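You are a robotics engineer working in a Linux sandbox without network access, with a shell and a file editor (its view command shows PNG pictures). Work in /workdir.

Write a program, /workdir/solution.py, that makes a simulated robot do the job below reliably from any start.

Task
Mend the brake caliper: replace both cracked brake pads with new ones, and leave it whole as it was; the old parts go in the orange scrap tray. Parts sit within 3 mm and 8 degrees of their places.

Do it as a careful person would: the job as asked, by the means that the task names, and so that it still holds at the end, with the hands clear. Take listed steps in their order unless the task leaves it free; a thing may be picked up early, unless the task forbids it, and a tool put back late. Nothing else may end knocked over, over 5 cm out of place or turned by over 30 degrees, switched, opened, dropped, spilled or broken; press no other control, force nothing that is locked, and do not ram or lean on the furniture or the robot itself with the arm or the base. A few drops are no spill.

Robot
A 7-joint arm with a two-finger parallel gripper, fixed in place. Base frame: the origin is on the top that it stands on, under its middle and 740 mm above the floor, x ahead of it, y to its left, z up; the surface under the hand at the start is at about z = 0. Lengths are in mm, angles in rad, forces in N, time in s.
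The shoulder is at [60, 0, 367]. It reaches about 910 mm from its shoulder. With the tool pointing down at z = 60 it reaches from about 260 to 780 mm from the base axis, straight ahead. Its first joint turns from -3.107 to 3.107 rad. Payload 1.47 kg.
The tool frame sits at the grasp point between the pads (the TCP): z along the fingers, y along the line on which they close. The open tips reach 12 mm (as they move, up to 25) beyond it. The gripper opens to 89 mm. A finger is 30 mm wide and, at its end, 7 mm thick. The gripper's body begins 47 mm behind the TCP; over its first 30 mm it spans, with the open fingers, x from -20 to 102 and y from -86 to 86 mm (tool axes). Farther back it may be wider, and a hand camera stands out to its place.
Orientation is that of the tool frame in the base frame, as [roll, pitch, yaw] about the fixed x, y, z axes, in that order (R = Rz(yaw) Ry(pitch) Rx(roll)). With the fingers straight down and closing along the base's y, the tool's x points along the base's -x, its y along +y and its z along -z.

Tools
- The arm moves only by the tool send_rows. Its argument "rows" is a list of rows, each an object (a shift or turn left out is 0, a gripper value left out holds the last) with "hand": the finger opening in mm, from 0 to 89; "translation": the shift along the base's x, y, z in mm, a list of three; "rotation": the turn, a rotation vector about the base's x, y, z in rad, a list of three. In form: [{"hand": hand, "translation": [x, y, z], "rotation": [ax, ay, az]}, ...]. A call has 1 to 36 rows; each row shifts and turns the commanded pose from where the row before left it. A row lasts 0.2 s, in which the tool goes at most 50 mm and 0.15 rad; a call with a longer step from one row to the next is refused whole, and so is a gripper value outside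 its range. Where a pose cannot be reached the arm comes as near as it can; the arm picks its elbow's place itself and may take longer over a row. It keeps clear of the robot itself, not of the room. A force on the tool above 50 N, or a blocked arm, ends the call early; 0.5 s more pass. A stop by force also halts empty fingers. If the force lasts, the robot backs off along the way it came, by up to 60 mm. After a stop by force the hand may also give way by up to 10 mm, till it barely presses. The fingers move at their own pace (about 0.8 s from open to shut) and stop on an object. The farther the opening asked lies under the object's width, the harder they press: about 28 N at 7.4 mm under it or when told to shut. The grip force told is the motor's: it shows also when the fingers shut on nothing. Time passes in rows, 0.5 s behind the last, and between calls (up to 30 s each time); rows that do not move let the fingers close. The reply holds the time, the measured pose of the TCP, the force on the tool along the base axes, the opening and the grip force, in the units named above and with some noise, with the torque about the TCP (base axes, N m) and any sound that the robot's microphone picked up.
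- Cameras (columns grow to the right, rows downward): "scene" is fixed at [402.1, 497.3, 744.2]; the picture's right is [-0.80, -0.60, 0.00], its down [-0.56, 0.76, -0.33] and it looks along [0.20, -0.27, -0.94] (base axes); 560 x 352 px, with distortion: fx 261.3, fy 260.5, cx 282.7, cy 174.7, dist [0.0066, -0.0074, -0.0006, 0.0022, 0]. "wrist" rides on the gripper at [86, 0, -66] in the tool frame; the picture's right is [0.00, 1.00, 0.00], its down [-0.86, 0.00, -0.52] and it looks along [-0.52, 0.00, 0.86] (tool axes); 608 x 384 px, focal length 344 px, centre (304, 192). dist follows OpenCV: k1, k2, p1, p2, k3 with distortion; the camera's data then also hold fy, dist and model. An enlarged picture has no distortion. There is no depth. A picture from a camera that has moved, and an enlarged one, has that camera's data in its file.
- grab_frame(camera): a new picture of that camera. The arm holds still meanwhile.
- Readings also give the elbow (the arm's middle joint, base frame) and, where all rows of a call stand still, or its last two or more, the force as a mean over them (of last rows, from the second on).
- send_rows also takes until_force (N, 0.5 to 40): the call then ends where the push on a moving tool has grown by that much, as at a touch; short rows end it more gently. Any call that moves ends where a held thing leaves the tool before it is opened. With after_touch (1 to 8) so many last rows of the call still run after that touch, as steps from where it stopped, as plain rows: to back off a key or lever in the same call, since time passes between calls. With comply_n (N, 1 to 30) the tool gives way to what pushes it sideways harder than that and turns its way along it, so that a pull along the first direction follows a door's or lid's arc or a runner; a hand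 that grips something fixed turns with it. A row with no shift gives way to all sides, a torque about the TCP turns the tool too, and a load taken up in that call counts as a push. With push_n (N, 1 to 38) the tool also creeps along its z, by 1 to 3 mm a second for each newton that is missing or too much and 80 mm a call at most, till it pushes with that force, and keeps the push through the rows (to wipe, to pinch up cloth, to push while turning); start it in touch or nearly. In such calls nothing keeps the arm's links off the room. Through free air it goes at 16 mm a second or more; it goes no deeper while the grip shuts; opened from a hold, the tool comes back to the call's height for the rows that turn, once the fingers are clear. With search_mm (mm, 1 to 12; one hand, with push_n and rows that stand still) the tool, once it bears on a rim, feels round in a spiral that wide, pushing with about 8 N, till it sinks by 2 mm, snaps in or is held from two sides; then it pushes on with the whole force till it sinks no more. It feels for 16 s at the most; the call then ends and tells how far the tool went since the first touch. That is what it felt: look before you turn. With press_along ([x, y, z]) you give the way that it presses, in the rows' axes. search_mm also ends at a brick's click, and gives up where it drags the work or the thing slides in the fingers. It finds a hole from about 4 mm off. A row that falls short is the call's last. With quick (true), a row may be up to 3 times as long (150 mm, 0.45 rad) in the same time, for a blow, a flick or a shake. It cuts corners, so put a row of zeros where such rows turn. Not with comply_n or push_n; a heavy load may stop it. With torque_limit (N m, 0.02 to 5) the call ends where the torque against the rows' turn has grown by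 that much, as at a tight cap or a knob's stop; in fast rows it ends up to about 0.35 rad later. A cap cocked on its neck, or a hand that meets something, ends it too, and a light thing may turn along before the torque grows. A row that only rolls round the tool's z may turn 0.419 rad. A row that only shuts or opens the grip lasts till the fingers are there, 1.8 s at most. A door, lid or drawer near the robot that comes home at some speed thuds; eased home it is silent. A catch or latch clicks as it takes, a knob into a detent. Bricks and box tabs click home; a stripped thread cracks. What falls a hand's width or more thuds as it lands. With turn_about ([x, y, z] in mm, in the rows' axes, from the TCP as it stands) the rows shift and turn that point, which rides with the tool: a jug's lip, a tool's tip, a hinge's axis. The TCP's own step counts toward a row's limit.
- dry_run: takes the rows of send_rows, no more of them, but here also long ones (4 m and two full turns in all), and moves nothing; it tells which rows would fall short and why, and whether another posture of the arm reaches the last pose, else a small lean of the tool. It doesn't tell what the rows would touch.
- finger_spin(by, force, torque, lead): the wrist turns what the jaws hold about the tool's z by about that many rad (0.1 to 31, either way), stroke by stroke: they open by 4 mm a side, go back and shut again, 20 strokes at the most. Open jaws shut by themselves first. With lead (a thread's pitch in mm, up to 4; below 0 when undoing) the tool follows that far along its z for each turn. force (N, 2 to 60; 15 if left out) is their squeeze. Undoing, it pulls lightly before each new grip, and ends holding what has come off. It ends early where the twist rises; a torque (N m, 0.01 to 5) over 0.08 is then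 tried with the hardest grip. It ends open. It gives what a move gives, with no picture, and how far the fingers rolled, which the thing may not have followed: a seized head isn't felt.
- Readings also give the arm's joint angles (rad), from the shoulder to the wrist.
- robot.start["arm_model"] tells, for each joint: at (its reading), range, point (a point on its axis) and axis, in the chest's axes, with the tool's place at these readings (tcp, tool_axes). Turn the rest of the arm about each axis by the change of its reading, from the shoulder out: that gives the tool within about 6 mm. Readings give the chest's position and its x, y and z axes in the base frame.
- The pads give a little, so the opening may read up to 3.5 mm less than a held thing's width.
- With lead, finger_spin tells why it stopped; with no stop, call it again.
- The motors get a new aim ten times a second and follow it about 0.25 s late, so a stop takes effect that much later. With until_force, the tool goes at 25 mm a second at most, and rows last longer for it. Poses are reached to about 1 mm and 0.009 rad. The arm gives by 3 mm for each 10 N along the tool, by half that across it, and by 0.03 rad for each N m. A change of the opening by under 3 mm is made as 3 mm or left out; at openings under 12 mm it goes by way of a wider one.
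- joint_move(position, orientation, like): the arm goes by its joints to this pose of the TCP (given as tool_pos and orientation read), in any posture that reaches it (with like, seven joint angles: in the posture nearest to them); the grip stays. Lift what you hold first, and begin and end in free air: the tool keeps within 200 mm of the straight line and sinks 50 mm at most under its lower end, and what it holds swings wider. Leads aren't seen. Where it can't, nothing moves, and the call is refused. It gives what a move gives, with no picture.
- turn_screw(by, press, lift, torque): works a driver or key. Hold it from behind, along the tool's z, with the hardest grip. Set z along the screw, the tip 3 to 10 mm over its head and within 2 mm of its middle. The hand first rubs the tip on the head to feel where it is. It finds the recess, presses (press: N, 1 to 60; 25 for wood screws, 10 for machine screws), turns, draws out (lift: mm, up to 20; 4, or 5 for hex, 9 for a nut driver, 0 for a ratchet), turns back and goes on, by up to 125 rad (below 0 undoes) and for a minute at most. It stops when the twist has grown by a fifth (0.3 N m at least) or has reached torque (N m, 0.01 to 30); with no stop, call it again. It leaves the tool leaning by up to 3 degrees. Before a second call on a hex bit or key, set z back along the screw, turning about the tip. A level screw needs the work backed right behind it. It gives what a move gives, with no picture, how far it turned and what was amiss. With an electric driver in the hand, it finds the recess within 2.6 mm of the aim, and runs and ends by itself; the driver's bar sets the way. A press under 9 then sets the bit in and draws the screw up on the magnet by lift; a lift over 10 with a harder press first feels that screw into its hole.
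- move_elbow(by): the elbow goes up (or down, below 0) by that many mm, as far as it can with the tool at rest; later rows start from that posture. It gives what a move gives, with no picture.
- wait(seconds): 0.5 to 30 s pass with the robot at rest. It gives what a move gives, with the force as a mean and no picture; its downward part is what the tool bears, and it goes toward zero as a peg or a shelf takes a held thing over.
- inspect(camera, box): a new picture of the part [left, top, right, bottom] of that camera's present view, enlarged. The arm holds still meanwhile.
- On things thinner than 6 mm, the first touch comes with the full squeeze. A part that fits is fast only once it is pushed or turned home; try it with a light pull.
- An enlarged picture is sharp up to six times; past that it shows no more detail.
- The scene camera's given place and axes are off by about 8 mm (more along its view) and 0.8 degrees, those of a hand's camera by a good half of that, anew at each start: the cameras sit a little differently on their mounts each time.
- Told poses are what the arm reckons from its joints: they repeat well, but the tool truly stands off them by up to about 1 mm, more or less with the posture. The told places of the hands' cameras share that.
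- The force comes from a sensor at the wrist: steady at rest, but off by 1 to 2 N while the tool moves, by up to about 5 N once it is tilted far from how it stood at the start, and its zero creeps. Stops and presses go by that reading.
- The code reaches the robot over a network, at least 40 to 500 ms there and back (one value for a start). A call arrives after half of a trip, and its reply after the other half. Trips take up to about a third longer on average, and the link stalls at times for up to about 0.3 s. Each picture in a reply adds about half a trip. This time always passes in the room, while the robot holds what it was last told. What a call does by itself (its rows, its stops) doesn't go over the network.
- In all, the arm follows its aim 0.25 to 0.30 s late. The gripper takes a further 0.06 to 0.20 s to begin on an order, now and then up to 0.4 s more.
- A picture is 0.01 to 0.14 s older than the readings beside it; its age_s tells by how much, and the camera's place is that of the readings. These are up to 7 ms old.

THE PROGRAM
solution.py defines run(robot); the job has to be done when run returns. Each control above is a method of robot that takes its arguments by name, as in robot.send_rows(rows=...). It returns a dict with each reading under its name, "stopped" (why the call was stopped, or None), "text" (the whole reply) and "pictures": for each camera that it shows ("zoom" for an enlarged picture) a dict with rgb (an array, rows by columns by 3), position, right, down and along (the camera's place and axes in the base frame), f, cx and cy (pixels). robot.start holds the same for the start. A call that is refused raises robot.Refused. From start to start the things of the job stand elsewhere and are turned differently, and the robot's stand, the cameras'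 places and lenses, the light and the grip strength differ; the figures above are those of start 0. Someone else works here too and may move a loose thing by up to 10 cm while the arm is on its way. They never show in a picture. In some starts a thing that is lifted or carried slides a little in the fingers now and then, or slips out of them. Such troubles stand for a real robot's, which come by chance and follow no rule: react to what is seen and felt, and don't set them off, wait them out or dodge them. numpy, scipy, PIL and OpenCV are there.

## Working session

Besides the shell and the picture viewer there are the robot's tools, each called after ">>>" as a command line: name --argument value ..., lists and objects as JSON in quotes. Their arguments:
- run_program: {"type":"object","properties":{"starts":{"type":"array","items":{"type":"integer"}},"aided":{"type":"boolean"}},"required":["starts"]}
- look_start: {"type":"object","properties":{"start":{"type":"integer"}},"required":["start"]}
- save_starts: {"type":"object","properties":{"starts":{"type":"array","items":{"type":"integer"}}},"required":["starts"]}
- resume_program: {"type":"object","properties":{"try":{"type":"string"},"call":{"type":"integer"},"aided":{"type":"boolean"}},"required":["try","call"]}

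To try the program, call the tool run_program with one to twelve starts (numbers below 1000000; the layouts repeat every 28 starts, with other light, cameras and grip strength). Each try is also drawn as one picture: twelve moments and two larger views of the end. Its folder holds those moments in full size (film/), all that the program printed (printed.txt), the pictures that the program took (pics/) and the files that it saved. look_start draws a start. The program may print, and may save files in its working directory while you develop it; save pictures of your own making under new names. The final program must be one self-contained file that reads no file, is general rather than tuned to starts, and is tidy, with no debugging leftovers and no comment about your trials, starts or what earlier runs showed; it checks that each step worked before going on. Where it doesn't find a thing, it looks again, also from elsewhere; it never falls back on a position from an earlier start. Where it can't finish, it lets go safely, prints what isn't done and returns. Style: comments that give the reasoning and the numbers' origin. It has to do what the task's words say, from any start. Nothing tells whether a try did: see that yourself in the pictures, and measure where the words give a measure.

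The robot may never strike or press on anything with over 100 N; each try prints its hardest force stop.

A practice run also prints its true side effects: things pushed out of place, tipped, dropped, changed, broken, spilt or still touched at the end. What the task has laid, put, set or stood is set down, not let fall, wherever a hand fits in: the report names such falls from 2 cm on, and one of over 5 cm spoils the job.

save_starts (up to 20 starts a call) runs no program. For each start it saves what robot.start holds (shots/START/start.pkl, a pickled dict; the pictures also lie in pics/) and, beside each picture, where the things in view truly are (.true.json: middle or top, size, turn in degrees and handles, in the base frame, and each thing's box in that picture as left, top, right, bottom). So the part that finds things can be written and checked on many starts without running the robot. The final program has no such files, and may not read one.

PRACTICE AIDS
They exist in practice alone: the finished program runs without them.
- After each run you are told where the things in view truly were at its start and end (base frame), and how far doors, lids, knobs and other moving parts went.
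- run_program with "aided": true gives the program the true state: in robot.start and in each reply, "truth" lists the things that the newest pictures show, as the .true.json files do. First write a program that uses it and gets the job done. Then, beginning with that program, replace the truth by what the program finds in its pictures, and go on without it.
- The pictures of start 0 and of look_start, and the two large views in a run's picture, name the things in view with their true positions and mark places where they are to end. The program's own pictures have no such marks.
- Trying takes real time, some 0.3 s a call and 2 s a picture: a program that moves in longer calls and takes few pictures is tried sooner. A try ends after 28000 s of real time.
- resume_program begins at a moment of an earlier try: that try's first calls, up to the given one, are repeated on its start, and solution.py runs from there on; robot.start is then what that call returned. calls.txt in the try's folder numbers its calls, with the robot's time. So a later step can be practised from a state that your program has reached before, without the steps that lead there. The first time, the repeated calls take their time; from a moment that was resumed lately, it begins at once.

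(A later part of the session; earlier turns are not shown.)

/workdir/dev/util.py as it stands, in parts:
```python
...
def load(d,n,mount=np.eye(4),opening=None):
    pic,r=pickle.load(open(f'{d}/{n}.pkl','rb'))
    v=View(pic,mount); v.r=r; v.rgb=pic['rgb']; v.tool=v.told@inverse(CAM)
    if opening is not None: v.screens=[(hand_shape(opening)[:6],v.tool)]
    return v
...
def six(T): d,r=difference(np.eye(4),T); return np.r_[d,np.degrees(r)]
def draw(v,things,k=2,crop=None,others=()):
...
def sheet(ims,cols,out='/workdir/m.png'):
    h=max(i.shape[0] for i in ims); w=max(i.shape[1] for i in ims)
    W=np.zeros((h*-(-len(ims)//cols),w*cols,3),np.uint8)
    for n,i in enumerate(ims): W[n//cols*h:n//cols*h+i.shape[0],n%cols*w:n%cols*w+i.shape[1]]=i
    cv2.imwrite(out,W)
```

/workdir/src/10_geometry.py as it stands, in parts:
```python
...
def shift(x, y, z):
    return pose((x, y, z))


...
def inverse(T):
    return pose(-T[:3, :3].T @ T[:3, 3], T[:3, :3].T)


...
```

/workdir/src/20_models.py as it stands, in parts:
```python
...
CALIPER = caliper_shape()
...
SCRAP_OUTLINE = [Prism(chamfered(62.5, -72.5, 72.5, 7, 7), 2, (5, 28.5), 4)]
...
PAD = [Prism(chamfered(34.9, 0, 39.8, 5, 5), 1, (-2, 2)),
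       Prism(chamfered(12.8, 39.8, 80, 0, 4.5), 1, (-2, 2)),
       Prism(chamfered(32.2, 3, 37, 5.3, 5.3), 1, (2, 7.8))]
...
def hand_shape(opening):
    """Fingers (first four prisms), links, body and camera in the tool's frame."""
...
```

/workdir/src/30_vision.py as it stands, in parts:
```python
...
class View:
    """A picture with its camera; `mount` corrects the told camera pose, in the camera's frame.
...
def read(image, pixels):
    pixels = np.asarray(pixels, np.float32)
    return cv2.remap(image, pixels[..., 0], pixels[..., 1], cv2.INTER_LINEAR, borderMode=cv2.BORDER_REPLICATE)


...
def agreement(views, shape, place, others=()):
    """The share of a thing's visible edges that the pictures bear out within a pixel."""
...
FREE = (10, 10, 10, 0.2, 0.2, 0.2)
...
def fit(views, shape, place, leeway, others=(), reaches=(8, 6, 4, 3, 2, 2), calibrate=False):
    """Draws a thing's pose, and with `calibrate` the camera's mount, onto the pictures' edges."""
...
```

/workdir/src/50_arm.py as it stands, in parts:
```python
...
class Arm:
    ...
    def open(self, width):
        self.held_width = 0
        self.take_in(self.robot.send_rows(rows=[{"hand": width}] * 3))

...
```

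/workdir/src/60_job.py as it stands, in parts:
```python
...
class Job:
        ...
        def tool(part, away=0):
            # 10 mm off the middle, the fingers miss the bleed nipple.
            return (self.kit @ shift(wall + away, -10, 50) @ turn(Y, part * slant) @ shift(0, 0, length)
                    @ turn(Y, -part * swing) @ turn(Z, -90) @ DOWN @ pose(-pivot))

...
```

```bash
cd /workdir && cut -c1-150 runs/013_start1/log.txt | grep -v -e grab_frame -e inspect -e "== find" | tail -n +19
```

```text
kit [420. 230.1 0. -0. 0. 0.1] mount [-0.4 0.8 12.2 0.2 0.1 -0.2] True
== draw_pin
20 send_ t29 [ -0.1 -10.1 190. -0.2 -0.1 -0.4] F [ 0.1 -0.1 -0. ] op 88.8
21 joint t30 [ 0.1 -35.2 190.3 -0.1 -0. 0.2] F [-0.1 0. -0. ] op 88.8
> best_fit (['PIN'], '[-0.7 0.4 89.8 -0. -0. 0.8]', '0.77') 0.3s
24 send_ t34 [ -0.1 -34.9 190.2 -0.2 -0. 0.2] F [-0. -0. 0.1] op 28.0
25 send_ t35 [ -0.1 -47.6 155.4 -0.2 -0. 0.2] F [-0.1 -0.1 -0. ] op 28.0
26 send_ t36 [ -0.2 -47.7 141.1 -0.2 -0. 0.2] F [-0.3 0.2 -0.1] op 28.0 touch=5
27 send_ t39 [ -0.2 -47.5 106. -0.2 -0. 0.2] F [-0.2 0.2 0.4] op 28.0 touch=5
28 send_ t41 [ -0.3 -47.5 105.8 -0.2 -0. 0.2] F [-0.2 0.1 0.1] op 16.0
TRUE new brake pad [-185. 29.1 52. ] -180.0 2
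TRUE cracked brake pad [-0. 6.9 78. ] -180.0 1
29 send_ t44 [ -0.3 -97. 105.5 -0.2 -0. 0.1] F [-0.1 0.1 0. ] op 16.0 touch=38
TRUE pad pin [ -0.1 -58.1 90. ] 0.0 90
30 send_ t45 [ 0.1 -98.3 101.1 3.6 -0.1 0.1] F [-0.2 0.2 0.6] op 16.0 touch=5
TRUE pad pin [ -0.1 -58.1 88. ] 0.0 94
31 send_ t47 [ 0.1 -98.3 101. 3.6 -0.1 0.1] F [0. 0.2 0. ] op 28.4
TRUE pad pin [ -0.1 -58.1 87. ] 0.0 94
32 send_ t48 [ 0.1 -98.3 140.3 3.6 -0.1 0.1] F [ 0.1 -0. 0.1] op 28.4
33 send_ t49 [ -0.2 -97.8 190.1 3.6 -0.1 0.1] F [ 0. 0. -0.2] op 28.4
34 joint t50 [ -0.2 -34.9 190.2 -0.1 0.1 0.1] F [-0.1 0. 0.3] op 28.4
> best_fit (['PIN'], '[ 0.8 -49.6 87.9 3.8 0. -0.5]', '0.72') 0.3s
== scrap_pad
37 send_ t53 [ -0.5 -35.2 199.9 -0. 0. 0.1] F [-0.3 -0.2 -0.3] op 28.4
38 joint t55 [ -0.1 9.9 200.2 -0. 0.1 0.1] F [-0. -0.1 0.1] op 28.4
> match_pad ('[ -0.2 -10.7 38. -0.9 0. 0. ]', '[-0.2 -7.1 77.9]', '0.90 0.92') 0.0s
== pick
> plan_grip ('[ -0.2 -13.7 108.9 -0.9 0. 0. ]', 'tip in pad', '[ 0. -4. 46.9]', 0) 0.1s
41 send_ t58 [ -0.3 9.7 200.1 -0. 0.1 0.1] F [-0.1 0.1 0.1] op 38.4
42 send_ t59 [ -0. -13.5 155.2 -0.9 -0.1 0. ] F [0. 0.5 0.1] op 38.4
43 send_ t61 [ -0.3 -13.3 143.7 -1. 0. 0. ] F [-0.2 0.1 0. ] op 38.4 touch=5
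44 send_ t63 [ -0.3 -13.7 108.6 -1. -0.1 0. ] F [0. 0.1 0.3] op 38.4 touch=5
45 send_ t65 [ -0.4 -13.8 108.7 -0.9 -0.1 0. ] F [-0.1 0.1 0.4] op 26.0
46 send_ t68 [ -0.4 -14. 158.4 -1. -0.1 0. ] F [-0.3 0.1 -1.4] op 26.0 touch=8
TRUE cracked brake pad [ -0. -7.1 128. ] 0.0 1
47 send_ t70 [ -0.4 -13.9 224.3 -1. -0.1 0. ] F [-0.2 0.1 -1.5] op 26.0
TRUE cracked brake pad [ -0. -7.1 193. ] 0.0 1
== lay_in_scrap
48 joint t71 [ -0. 0.1 225.3 0.1 -0. 0. ] F [-0.3 -0.1 -1.1] op 26.0
TRUE cracked brake pad [ -0. 6.9 195. ] 0.0 0
TRUE cracked brake pad [-0. 6.9 78. ] -180.0 1
TRUE cracked brake pad [ -0. 6.9 194. ] 0.0 0
> match_pad ('[ -0.1 4.4 153.5 1.3 0.1 -0. ]', '[ -0. 6.4 193.5]', '0.85 0.93') 0.1s
held True [ 0.1 -3.2 47.1] swing 1.4
54 joint t76 [185.3 19.1 224.7 0.1 0.1 0. ] F [-0.2 0. -1. ] op 26.0
TRUE cracked brake pad [185. 26.7 194. ] 0.0 0
> best_fit (['SCRAP_OUTLINE'], '[185.4 -3. -0. 0. -0. 0.4]', '0.90') 0.1s
57 joint t79 [185. -9.9 224.9 0.1 0.1 0.2] F [-0.2 0.4 -1. ] op 26.0
TRUE cracked brake pad [185. -2.3 194. ] 0.0 0
TRUE cracked brake pad [-0. 6.9 78. ] -180.0 1
58 send_ t82 [185.9 -10.5 87.2 58.4 0.2 0.6] F [-0.1 0.5 -1.2] op 26.0
TRUE cracked brake pad [185. 19.7 77. ] 1.0 59
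59 send_ t85 [185.9 -10.7 40.7 58.5 0.3 0.7] F [ 0. 0.2 -1.1] op 26.0 touch=3 stopped in row 14: the force on th
TRUE cracked brake pad [185. 19.7 32. ] 1.0 66
60 send_ t87 [186. -10.6 41.2 58.6 0.3 0.7] F [-0.1 0.4 0.1] op 37.6
TRUE cracked brake pad [184. 13.7 13. ] -1.0 90
TRUE cracked brake pad [-0. 6.9 78. ] -180.0 1
61 send_ t88 [184.7 -11.5 80.7 58.5 0.3 0.7] F [0. 0.6 0.2] op 37.6
62 send_ t90 [185.3 -11. 225.7 58.5 0.4 0.4] F [0.1 0.3 0.2] op 37.6
63 joint t92 [184.9 17.9 225. -0.2 -0.2 -0.2] F [-0. -0.4 -0. ] op 37.6
== scrap_pad
66 joint t95 [ -0.4 30.5 200.2 0.1 -0.1 -0. ] F [-0.3 0.1 0.1] op 37.6
> match_pad ('[ -0.1 11. 38. 0. -1.9 179.9]', '[-0.1 7.1 77.9]', '0.94 0.95') 0.0s
== pick
> plan_grip ('[ -0.1 13.5 109. 1.2 0. -0.1]', 'tip in pad', '[-0. -4. 46.9]', 0) 0.1s
69 send_ t98 [ -0.1 30.4 200.1 -0. -0. -0. ] F [-0.1 0. -0.1] op 37.6
70 send_ t100 [ -0.4 12.5 154.7 1.3 0. -0. ] F [-0.5 0. -0. ] op 37.6
71 send_ t101 [ -0.4 12.3 143.6 1.3 0. -0. ] F [ 0. 0.3 -0.1] op 37.6 touch=5
72 send_ t104 [ 0.1 13.7 109.1 1.3 -0.1 -0. ] F [-0.2 0.2 0.2] op 37.6 touch=5
73 send_ t105 [ -0. 13.7 109.2 1.3 -0.1 -0. ] F [0. 0.3 0.3] op 26.0
74 send_ t109 [ -0. 13.3 158.4 1.3 0. -0. ] F [-0.2 0.1 -1.2] op 26.0 touch=8
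TRUE cracked brake pad [ -0. 6.9 127. ] 180.0 1
75 send_ t110 [ -0.3 12.9 223.7 1.3 0. -0. ] F [-0.1 0.3 -1.4] op 26.0
TRUE cracked brake pad [ -0. 6.9 193. ] 180.0 1
== lay_in_scrap
76 joint t111 [ -0.6 0. 224.5 0.1 0.2 -0. ] F [ 0. 0.3 -1.2] op 26.0
TRUE cracked brake pad [184. 13.7 13. ] -1.0 90
TRUE cracked brake pad [ -1. -7.1 194. ] -180.0 0
TRUE cracked brake pad [ -0. -7.1 194. ] -180.0 0
> match_pad ('[ -0.5 -4.4 153.6 -0.5 0.7 -179.9]', '[ -0.2 -7.7 193.6]', '0.89 0.96') 0.1s
held True [ 0.3 -4.9 46.8] swing 0.3
82 joint t116 [185.5 16.5 224.9 -0.1 0. -0. ] F [-0.3 0.2 -1.2] op 26.0
TRUE cracked brake pad [185. 9.7 194. ] -180.0 0
TRUE cracked brake pad [184. 13.7 13. ] -1.0 90
> best_fit (['SCRAP_OUTLINE'], '[187.7 -2.7 0. 0. -0. -0.1]', '0.88') 0.1s
85 joint t119 [186.7 -46. 225.1 -0.1 -0.1 0.1] F [-0.2 0.4 -1.1] op 26.0
TRUE cracked brake pad [186.9 -53.3 194. ] -180.0 0
86 send_ t122 [187.7 -46.5 94.3 59.6 -0.3 -0.3] F [-0.4 0.5 -0.7] op 26.0
TRUE cracked brake pad [188. -23.3 72. ] 180.0 60
87 send_ t125 [187.4 -46. 56.4 59.6 -0.1 -0.1] F [-0.2 0.3 -1. ] op 26.0 touch=3 stopped in row 12: the force on th
TRUE cracked brake pad [187. -22.3 35. ] 180.0 65
88 send_ t127 [187.3 -46.2 57.3 59.7 -0.2 -0.2] F [-0.2 0.3 0.2] op 38.4
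TRUE cracked brake pad [184. 14.7 13. ] -1.0 90
TRUE cracked brake pad [187. -28.3 17. ] 179.0 90
89 send_ t128 [186.5 -46.4 96.9 59.6 -0.2 -0.2] F [-0.2 0.3 0.2] op 38.4
90 send_ t129 [186.8 -46.9 224.9 59.5 -0.2 -0.2] F [0. 0.3 0. ] op 38.4
91 joint t132 [188.1 17.2 225.3 0.1 -0. -0.1] F [-0.2 0.1 0.2] op 38.4
== fit_pad
94 joint t135 [-185.4 20.4 225.1 -0. -0.3 -0.2] F [0. 0.1 0.4] op 38.4
> best_fit (['RACK'], '[-185. 0.4 0. -0. -0. -0. ]', '0.94') 0.1s
97 joint t138 [-185. -11.9 199.9 0.1 -0.1 -0.2] F [-0.3 0.1 0. ] op 38.4
> match_pad ('[-185.1 -32.5 12. -1.9 0. 0. ]', '[-185.1 -28.2 51.9]', '0.80 0.84') 0.0s
== pick
> plan_grip ('[-185.1 -34.2 83. -1.9 0. 0. ]', 'tip in pad', '[-0. -4. 46.9]', 0) 0.1s
100 send_ t141 [-185.1 -11.7 199.9 -0. -0.1 -0.2] F [-0.2 0.3 0.2] op 38.4
101 send_ t142 [-185.1 -33.5 155.1 -2. 0. -0. ] F [0.1 0.3 0.5] op 38.4
102 send_ t145 [-184.8 -32.6 118. -1.9 0. -0. ] F [-0.2 0.1 0.2] op 38.4 touch=5
103 send_ t148 [-185. -34.5 82.9 -2. -0. -0. ] F [-0.3 0.3 0.1] op 38.4 touch=5
104 send_ t150 [-184.8 -34.2 83. -1.9 0. -0. ] F [-0.2 0.4 0.4] op 26.0
105 send_ t153 [-185.3 -33.8 132.2 -1.9 0. -0. ] F [-0.3 0.2 -1.3] op 26.0 touch=8
TRUE new brake pad [-185. -28.9 101. ] 0.0 2
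TRUE new brake pad [-185. 28.1 52. ] -180.0 2
106 send_ t154 [-185.6 -34.4 224.5 -1.9 0. -0. ] F [ 0. 0.1 -1.2] op 26.0
TRUE new brake pad [-186. -28.9 194. ] 0.0 2
== lower_into_slot
107 joint t156 [ 0.6 -14.3 223.6 0.1 0. 0.1] F [-0.5 -0.1 -1.1] op 26.0
TRUE new brake pad [ -0. -8.1 193. ] 0.0 0
> match_pad ('[ 0.2 -10.6 151.3 2.4 0.4 0.4]', '[ 0.5 -9.3 191.4]', '0.81 0.94') 0.1s
held True [-0.4 -2.1 48.2] swing 2.0
113 send_ t161 [ 0.2 -11.4 198.1 -2.2 -0.3 -0. ] F [-0.3 0.1 -1.3] op 26.0
TRUE new brake pad [ -0. -6.1 167. ] 0.0 2
TRUE new brake pad [-185. 28.1 52. ] -180.0 2
114 send_ t166 [ -0.4 -12.2 108.8 -2.2 -0.2 -0.2] F [-0.1 -0.4 0.7] op 26.0 touch=5 stopped in row 23: the force on th
TRUE new brake pad [-0. -7.1 78. ] 0.0 2
115 send_ t168 [ -0.3 -11.4 108.8 -2.2 -0.2 -0.2] F [-0.4 0.3 0.3] op 38.4
116 send_ t169 [ -0.8 -11.6 149.4 -2.1 -0.3 -0.2] F [-0.1 0.3 0.1] op 38.4
117 send_ t170 [ -0.4 -11.5 200.1 -2.1 -0.3 -0.2] F [-0.2 0.3 0. ] op 38.4
118 joint t171 [ 0.4 9.7 200.1 -0.2 -0.1 0.2] F [-0.3 0. 0.2] op 38.4
> match_pad ('[ -0.3 -11.1 38. -1.8 0. 0.1]', '[-0.3 -6.9 77.9]', '0.68 0.84') 0.0s
== fit_pad
121 send_ t174 [ 0.3 9.9 225.6 -0.1 -0.2 0.2] F [-0.2 0.4 0.5] op 38.4
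122 joint t175 [-185.6 20.8 224.6 -0.1 -0.3 0.2] F [0. 0.2 0.3] op 38.4
> best_fit (['RACK'], '[-185. 0. 0. -0. -0. -0.]', '0.96') 0.1s
125 joint t178 [-185.1 51.7 199.6 -0.2 -0.1 0.2] F [-0.1 0. 0.1] op 38.4
> match_pad ('[-185. 33.5 12. 0. -4.2 179.9]', '[-184.9 28.7 51.8]', '0.96 0.91') 0.0s
== pick
> plan_grip ('[-184.9 34.2 83. 2.7 0. -0. ]', 'tip in pad', '[-0. -4. 46.9]', 0) 0.1s
128 send_ t181 [-185. 51.8 199.8 -0.1 -0.1 0.2] F [-0.2 0.1 0.3] op 38.4
129 send_ t182 [-184.7 32.2 155.2 2.6 0. -0. ] F [-0.2 0.4 0.4] op 38.4
130 send_ t185 [-185.2 32.3 118.1 2.6 -0.1 -0. ] F [-0.7 0. 0.2] op 38.4 touch=5
131 send_ t188 [-184.8 34.1 82.8 2.6 -0.1 -0. ] F [-0.3 0.2 0.4] op 38.4 touch=5
132 send_ t190 [-184.8 33.9 82.8 2.6 -0.1 -0. ] F [-0.3 0.1 0.6] op 26.0
TRUE new brake pad [-185. 28.1 52. ] 180.0 2
133 send_ t193 [-185.4 34. 132.4 2.6 -0.1 -0. ] F [-0.3 0.3 -1.2] op 26.0 touch=8
TRUE new brake pad [-185. 29.1 102. ] 180.0 2
134 send_ t194 [-185.2 33.6 224.2 2.6 0. -0. ] F [-0.4 0.1 -1.3] op 26.0
TRUE new brake pad [-185. 28.1 194. ] 180.0 2
== lower_into_slot
135 joint t196 [ 1.7 13.3 223.4 0. -0.3 0. ] F [-0.5 0.2 -1.3] op 26.0
TRUE new brake pad [-0. -7.1 78. ] 0.0 2
TRUE new brake pad [ 2. 6.9 193. ] -180.0 0
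TRUE new brake pad [ -0. 6.9 193. ] -180.0 0
> match_pad ('[ 0.3 9.2 153.4 0.6 -0.4 179.5]', '[ 0.5 6.1 193.3]', '0.88 0.98') 0.1s
held True [ 0.3 -4.3 46.3] swing -0.1
141 send_ t200 [ -0.2 14.4 196.4 0. -0.1 0. ] F [-0.2 0.2 -1. ] op 26.0
TRUE new brake pad [ -0. 7.9 166. ] -180.0 0
142 send_ t206 [ -0.5 14.9 108.5 0. -0.2 0. ] F [-0.2 0.3 0.5] op 26.0 touch=5 stopped in row 23: the force on th
TRUE new brake pad [-0. -7.1 78. ] 0.0 2
TRUE new brake pad [-0. 7.9 78. ] -180.0 0
143 send_ t208 [ -0.5 14.9 108.5 0. -0.2 0.5] F [-0.3 0.2 0.3] op 38.4
144 send_ t209 [ -0.5 14.6 148.7 0.1 -0.2 0.5] F [-0.4 0.3 0.1] op 38.4
145 send_ t210 [ -0.5 14.2 200.5 0.1 -0.2 0.5] F [-0.3 0.2 0.4] op 38.4
146 joint t211 [ -0.2 30.4 200.3 0. -0.2 0. ] F [-0.3 0.2 0.1] op 38.4
> match_pad ('[ -0.1 11. 38. -0.1 1. -179.8]', '[-0.1 7.6 78. ]', '0.95 1.00') 0.0s
== push_pin
149 joint t214 [ 0.1 -35.3 190.2 0.1 -0.2 0. ] F [-0.4 0.3 0.2] op 38.4
> best_fit (['PIN'], '[ 0.8 -49.4 87.9 3.8 0. -0.4]', '0.76') 0.3s
152 send_ t217 [ 0. -34.6 190.2 0. -0.2 0. ] F [-0.3 0.4 0.4] op 28.4
153 send_ t219 [ -0.8 -101.5 154.6 3.6 0.1 0. ] F [-0.5 0.2 0. ] op 28.4
154 send_ t220 [ -0.1 -100.6 135.6 3.5 0.1 0.1] F [-0.4 0.1 0.4] op 28.4 touch=5
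155 send_ t223 [ -0.3 -98.3 100.3 3.5 0.1 0.1] F [-0.4 0.4 0.2] op 28.4 touch=5
156 send_ t225 [ -0.3 -98.5 100.4 4. -0. 0. ] F [-0.3 0.1 0.7] op 16.0
157 send_ t226 [ -0. -97.4 105. -0.1 -0.2 0.1] F [-0.3 0.3 0.2] op 16.0
TRUE pad pin [ -0.1 -58.1 89. ] 0.0 90
158 send_ t229 [ 0. -47.2 105.4 -0.2 -0.1 -0. ] F [-0.6 -4.2 2.1] op 15.6 touch=8
TRUE pad pin [-0. -8.1 90. ] 0.0 90
TRUE orange scrap tray [185. -0.3 16. ] 0.0 0
159 send_ t231 [ 0. -47.2 105.3 -0.3 -0.1 -0. ] F [-0.1 0.1 0.3] op 28.4
160 send_ t232 [ 0. -45.3 145.9 -0.2 -0.1 -0. ] F [-0.3 0.3 0.2] op 28.4
161 send_ t234 [ -0.1 -45.7 189.7 -0.2 -0.1 -0. ] F [-0.1 0.2 0.1] op 28.4
162 joint t235 [ -0.3 -34.9 189.9 -0.3 -0.1 -0. ] F [-0.2 0.2 0.3] op 28.4
> best_fit (['PIN'], '[ 0.5 0.4 89.8 -0. -0. -1.1]', '0.82') 0.3s
== check
165 send_ t238 [ -0.1 -35.1 200.3 -0.2 -0.1 -0. ] F [-0.1 0.3 0.3] op 28.4
166 joint t239 [ -0.2 9.8 199.7 -0.3 -0.1 0. ] F [-0.4 0.1 0.3] op 28.4
> match_pad ('[ -0.2 -11.2 38. -1.8 -0. 0.1]', '[-0.3 -6.9 77.9]', '0.89 0.90') 0.0s
169 joint t242 [ -0.2 30.3 199.8 -0.3 -0.1 -0. ] F [-0.4 0.1 0.5] op 28.4
> match_pad ('[ -0.4 10.9 38. -0.1 0.9 -179.7]', '[-0.4 7.5 78. ]', '0.96 1.00') 0.0s
== withdraw
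172 send_ t244 [ -0.3 30.8 274.4 0.1 -0. 0.1] F [-0.2 0. 0.2] op 28.4
```

```bash
cd /workdir && cat >> dev/util.py <<'EOF'
def pic(d,n):
    p,r=pickle.load(open(f'/workdir/runs/{d}/p%03d.pkl'%n,'rb'))
    v=View(p,r['mount'],[(hand_shape(r['opening'])[:6],r['tool'])]); v.r=r; v.rgb=p['rgb']; v.tool=r['tool']; return v
EOF
cat > /tmp/v.py <<'EOF'
exec(open('/workdir/dev/util.py').read())
d='013_start1'; ims=[]
for n in (110,112,140):
    v=pic(d,n); g=v.tool@v.r['held']; f=fit([v],PAD,g,FREE); print(six(inverse(g)@f),agreement([v],PAD,f)); ims.append(draw(v,[(PAD,f)],1))
for n in (65,93,120):
    v=pic(d,n); ims.append(draw(v,[(SCRAP_OUTLINE,v.r['kit']@shift(185,0,0))] if n<100 else [(PAD,v.r['pads'][2][2])],1,others=[(CALIPER,v.r['kit'])]))
sheet(ims,2)
EOF
python /tmp/v.py
```

```text
Traceback (most recent call last):
  File "/tmp/v.py", line 4, in <module>
    v=pic(d,n); g=v.tool@v.r['held']; f=fit([v],PAD,g,FREE); print(six(inverse(g)@f),agreement([v],PAD,f)); ims.append(draw(v,[(PAD,f)],1))
  File "<string>", line 29, in pic
FileNotFoundError: [Errno 2] No such file or directory: '/workdir/runs/013_start1/p110.pkl'
```

View /workdir/m.png

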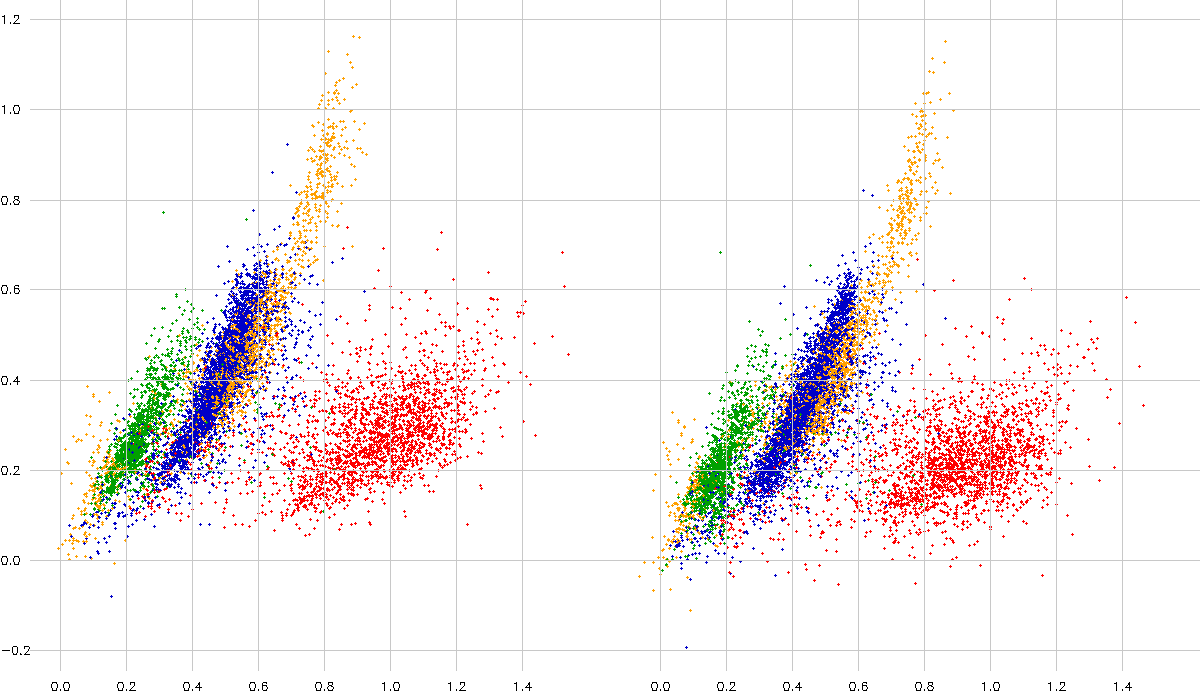

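```bash
cd /workdir && wc -l src/*.py dev/*.py && cat src/10_geometry.py src/20_models.py
```

```text
  152 src/10_geometry.py
   55 src/20_models.py
  147 src/30_vision.py
  129 src/40_search.py
  157 src/50_arm.py
  389 src/60_job.py
   31 dev/aid.py
   80 dev/base.py
   12 dev/c1.py
   27 dev/c2.py
   20 dev/e1.py
   28 dev/e2.py
   17 dev/e3.py
   59 dev/e4.py
   20 dev/e5.py
   56 dev/e6.py
   60 dev/e7.py
   63 dev/harness.py
   26 dev/m1.py
   22 dev/m2.py
   75 dev/m3.py
   36 dev/m4.py
   17 dev/m5.py
   19 dev/m6.py
   22 dev/m7.py
   23 dev/m8.py
    9 dev/m9.py
    9 dev/t1.py
   10 dev/t2.py
   30 dev/util.py
 1800 total
from contextlib import suppress
from itertools import product

import cv2
import numpy as np
from scipy.ndimage import gaussian_filter, maximum_filter
from scipy.spatial import ConvexHull
from scipy.spatial.transform import Rotation

X, Y, Z = np.eye(3)


class Trouble(Exception):
    """A step that could not be done, even after trying again."""


# ---------------------------------------------------------------- poses (4 x 4, mm)

def pose(position=(0, 0, 0), rotation=np.eye(3)):
    T = np.eye(4)
    T[:3, :3], T[:3, 3] = rotation, position
    return T


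def shift(x, y, z):
    return pose((x, y, z))


def turn(axis, degrees, about=(0, 0, 0)):
    R = Rotation.from_rotvec(np.radians(degrees) * np.asarray(axis, float)).as_matrix()
    return pose(about - R @ about, R)


def nudge(six):
    """The pose of a shift (three numbers) and a rotation vector (three more)."""
    return pose(six[:3], cv2.Rodrigues(np.array(six[3:], float))[0])


def inverse(T):
    return pose(-T[:3, :3].T @ T[:3, 3], T[:3, :3].T)


def apply(T, points):
    return np.asarray(points, float) @ T[:3, :3].T + T[:3, 3]


def difference(A, B):
    """Shift and rotation vector, in base axes, that lead from pose A to pose B."""
    return B[:3, 3] - A[:3, 3], Rotation.from_matrix(B[:3, :3] @ A[:3, :3].T).as_rotvec()


def apart(A, B, point=(0, 0, 0)):
    """How far two poses of one thing differ: mm at the given point of it, and degrees."""
    return (np.linalg.norm(apply(A, point) - apply(B, point)),
            np.degrees(np.linalg.norm(difference(A, B)[1])))


def unit(v):
    return v / np.linalg.norm(v, axis=-1, keepdims=True)


def angle(u, v):
    return np.degrees(np.arccos(np.clip(unit(u) @ unit(v), -1, 1)))


# ---------------------------------------------------------------- shapes

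class Prism:
    """A convex outline drawn out along one axis (tapering to `far`), with points on its edges.

    A spacing of 0 gives no edge points: such a prism only hides things and stands in the way.
    """

    def __init__(self, outline, axis, ends, spacing=2.0, far=None):
        n = len(outline)
        self.corners = np.vstack([np.insert(np.array(rim, float), axis, end, axis=1)
                                  for rim, end in zip((outline, far or outline), ends)])
        self.planes = np.unique(ConvexHull(self.corners).equations.round(6), axis=0)
        self.middle = self.corners.mean(axis=0)
        self.radius = np.linalg.norm(self.corners - self.middle, axis=1).max()
        pairs = [(k + i, k + (i + 1) % n) for k in (0, n) for i in range(n)]
        pairs += [(i, i + n) for i in range(n)]
        samples = []
        for a, b in self.corners[np.array(pairs)] if spacing else ():
            faces = np.argsort(-self.heights((a + b) / 2))[:2]
            count = max(1, round(np.linalg.norm(b - a) / spacing))
            samples += [[a + (b - a) * (i + 0.5) / count, unit(b - a), *self.planes[faces, :3]]
                        for i in range(count)]
        # Each sample: its place, the edge's direction, the normals of the two faces beside it.
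        self.samples = np.array(samples).reshape(-1, 4, 3)

    def heights(self, points):
        return points @ self.planes[:, :3].T + self.planes[:, 3]

    def distance(self, points):
        """Distance from the prism (a little under it off the corners); negative inside."""
        return self.heights(points).max(axis=-1)

    def hides(self, eye, points, grow):
        """Which of the lines of sight from eye to points pass through the prism."""
        at_eye, at_points = self.heights(eye) - grow, self.heights(points) - grow
        rise = at_points - at_eye
        crossing = -at_eye / np.where(np.abs(rise) < 1e-9, 1e-9, rise)
        enters = np.where(rise <= -1e-9, crossing, 0).max(axis=1).clip(min=0)
        leaves = np.where(rise > -1e-9, crossing, 1).min(axis=1).clip(max=1)
        return enters < leaves

    def skin(self, spacing):
        """A grid of points on each face, as rows of place and normal."""
        rows = []
        for plane, on_it in zip(self.planes, np.abs(self.heights(self.corners)).T < 1e-3):
            u = unit(np.cross(plane[:3], np.eye(3)[np.abs(plane[:3]).argmin()]))
            axes = np.array([u, np.cross(plane[:3], u)])
            ticks = [np.linspace(t.min(), t.max(), 2 * max(1, round(np.ptp(t) / spacing)) + 1)[1::2]
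                     for t in axes @ self.corners[on_it].T]
            points = np.stack(np.meshgrid(*ticks), -1).reshape(-1, 2) @ axes - plane[3] * plane[:3]
            rows += [[point, plane[:3]] for point in points[self.distance(points) < 1e-3]]
        return np.array(rows)


def box(xs, ys, zs, spacing=2.0):
    return Prism([(xs[0], ys[0]), (xs[1], ys[0]), (xs[1], ys[1]), (xs[0], ys[1])], 2, zs, spacing)


def chamfered(half, low, high, cut_low, cut_high):
    """Outline of a rectangle, +-half by low..high, with its corners cut off."""
    right = [(half - cut_low, low), (half, low + cut_low), (half, high - cut_high), (half - cut_high, high)]
    return list(dict.fromkeys(right + [(-u, v) for u, v in reversed(right)]))


def circle(u, v, radius, sides=16):
    return [(u + radius * np.cos(a), v + radius * np.sin(a)) for a in np.arange(sides) * 2 * np.pi / sides]


def dish(x, y, zs):
    """An open box, +-x by +-y, with 3 mm walls; zs are its underside, floor and rim."""
    return [box((-x, x), (-y, y), zs[:2], 0),
            *(box((s * x, s * (x - 3)), (-y, y), zs[1:], 0) for s in (-1, 1)),
            *(box((-x, x), (s * y, s * (y - 3)), zs[1:], 0) for s in (-1, 1))]


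def clearance(points, things, limit=10.0):
    """Each point's distance from the bench and from the (shape, pose) pairs, up to a limit."""
    room = np.minimum(points[:, 2], limit)
    for shape, place in things:
        local = apply(inverse(place), points)
        for prism in shape:
            near = np.square(local - prism.middle).sum(axis=1) < (prism.radius + limit) ** 2
            room[near] = np.minimum(room[near], prism.distance(local[near]))
    return room


# ---------------------------------------------------------------- the kit, as measured (mm)
# The caliper's frame stands on the bench under its middle: x runs along the two pad slots and
# y along the pin that locks the pads, whose head is at the front (-y).

def caliper_shape():
    parts = [box((-99.1, 99.1), (-69.2, 69.2), (17.1, 17.4), 4),  # the plate's rim is its one clean edge
             box((-99, 99), (-69, 69), (4, 17), 0),
             box((-59.2, 59.2), (-21.6, 21.6), (17.4, 37.6), 3),  # pedestal, up to the slots' floor
             box((38, 46), (18, 26), (75, 103), 0)]               # bleed nipple
    body, bevel = chamfered(55.1, 29.6, 75.5, 8.5, 13.2), chamfered(52.6, 32.1, 73, 7, 11.7)
    for s in (-1, 1):
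        bridge = [(s * x, z) for x, z in [(37.7, 29.6), *body[:4], (37.7, 75.5)]]
        ear = circle(0, 90, 7.9)[:9] + [(-7.9, 75.5), (7.9, 75.5)]
        parts += [Prism(body, 1, (s * 13.7, s * 32.8), 3), Prism(body, 1, (s * 32.8, s * 34.2), 3, bevel),
                  Prism(bridge, 1, (-13.7, 13.7), 3), Prism(ear, 1, (s * 13.4, s * 29.8))]
        for x in (-20, 20):  # piston caps
            cap = circle(x, 53.1, 17.3, 24)
            parts += [Prism(cap, 1, (s * 34.2, s * 42.1), 4),
                      Prism(cap, 1, (s * 42.1, s * 46), 4, circle(x, 53.1, 13.4, 24))]
    return parts


CALIPER = caliper_shape()
KIT_TRAY = dish(260, 82.5, (0, 4, 12))
SCRAP_TRAY = dish(62.5, 72.5, (4, 8, 29))
SCRAP_OUTLINE = [Prism(chamfered(62.5, -72.5, 72.5, 7, 7), 2, (5, 28.5), 4)]
RACK = [box((-50, 50), (-50, 50), (4, 11.7), 3),
        *(box((-44.7, 44.7), (y - 3, y + 3), (11.7, 27.7), 3) for y in (-38.5, -21.5, 21.5, 38.5))]
PIN = [Prism(circle(0, 0, 8), 1, (-50, -30.5)), Prism(circle(0, 0, 2.3), 1, (-30.5, 33))]

# A pad's frame lies on the lower edge of its back plate: z runs up to the tab, y to the lining.
PAD = [Prism(chamfered(34.9, 0, 39.8, 5, 5), 1, (-2, 2)),
       Prism(chamfered(12.8, 39.8, 80, 0, 4.5), 1, (-2, 2)),
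       Prism(chamfered(32.2, 3, 37, 5.3, 5.3), 1, (2, 7.8))]
PAINT = np.concatenate([prism.skin(4.5) for prism in PAD[:2]])  # the plate's bare, coloured faces
PAINT = PAINT[np.all([prism.distance(PAINT.sum(axis=1)) > 0 for prism in PAD], axis=0)]
TAB = np.array([0, 0, 60.0])  # the tab's middle


def fingertip(opening):
    """How far the tips reach past the TCP: they swing on an arc, from 12 mm when open to 25."""
    return 25 - 13 * (opening / 89) ** 2


def hand_shape(opening):
    """Fingers (first four prisms), links, body and camera in the tool's frame."""
    tip, gap = fingertip(opening), opening / 2
    return [*(box((-15, 15), (s * gap, s * (gap + 7)), (tip - 7, tip), 0) for s in (-1, 1)),
            *(box((-15, 15), (s * gap, s * (gap + 13)), (-47, tip - 7), 0) for s in (-1, 1)),
            *(Prism([(s * (gap + 8), tip - 40), (s * (gap + 42), -47), (s * (gap + 8), -47)], 0, (-15, 15), 0)
              for s in (-1, 1)),
            box((-20, 20), (-gap - 42, gap + 42), (-77, -47), 0),
            box((-45, 105), (-50, 50), (-200, -62), 0)]
```

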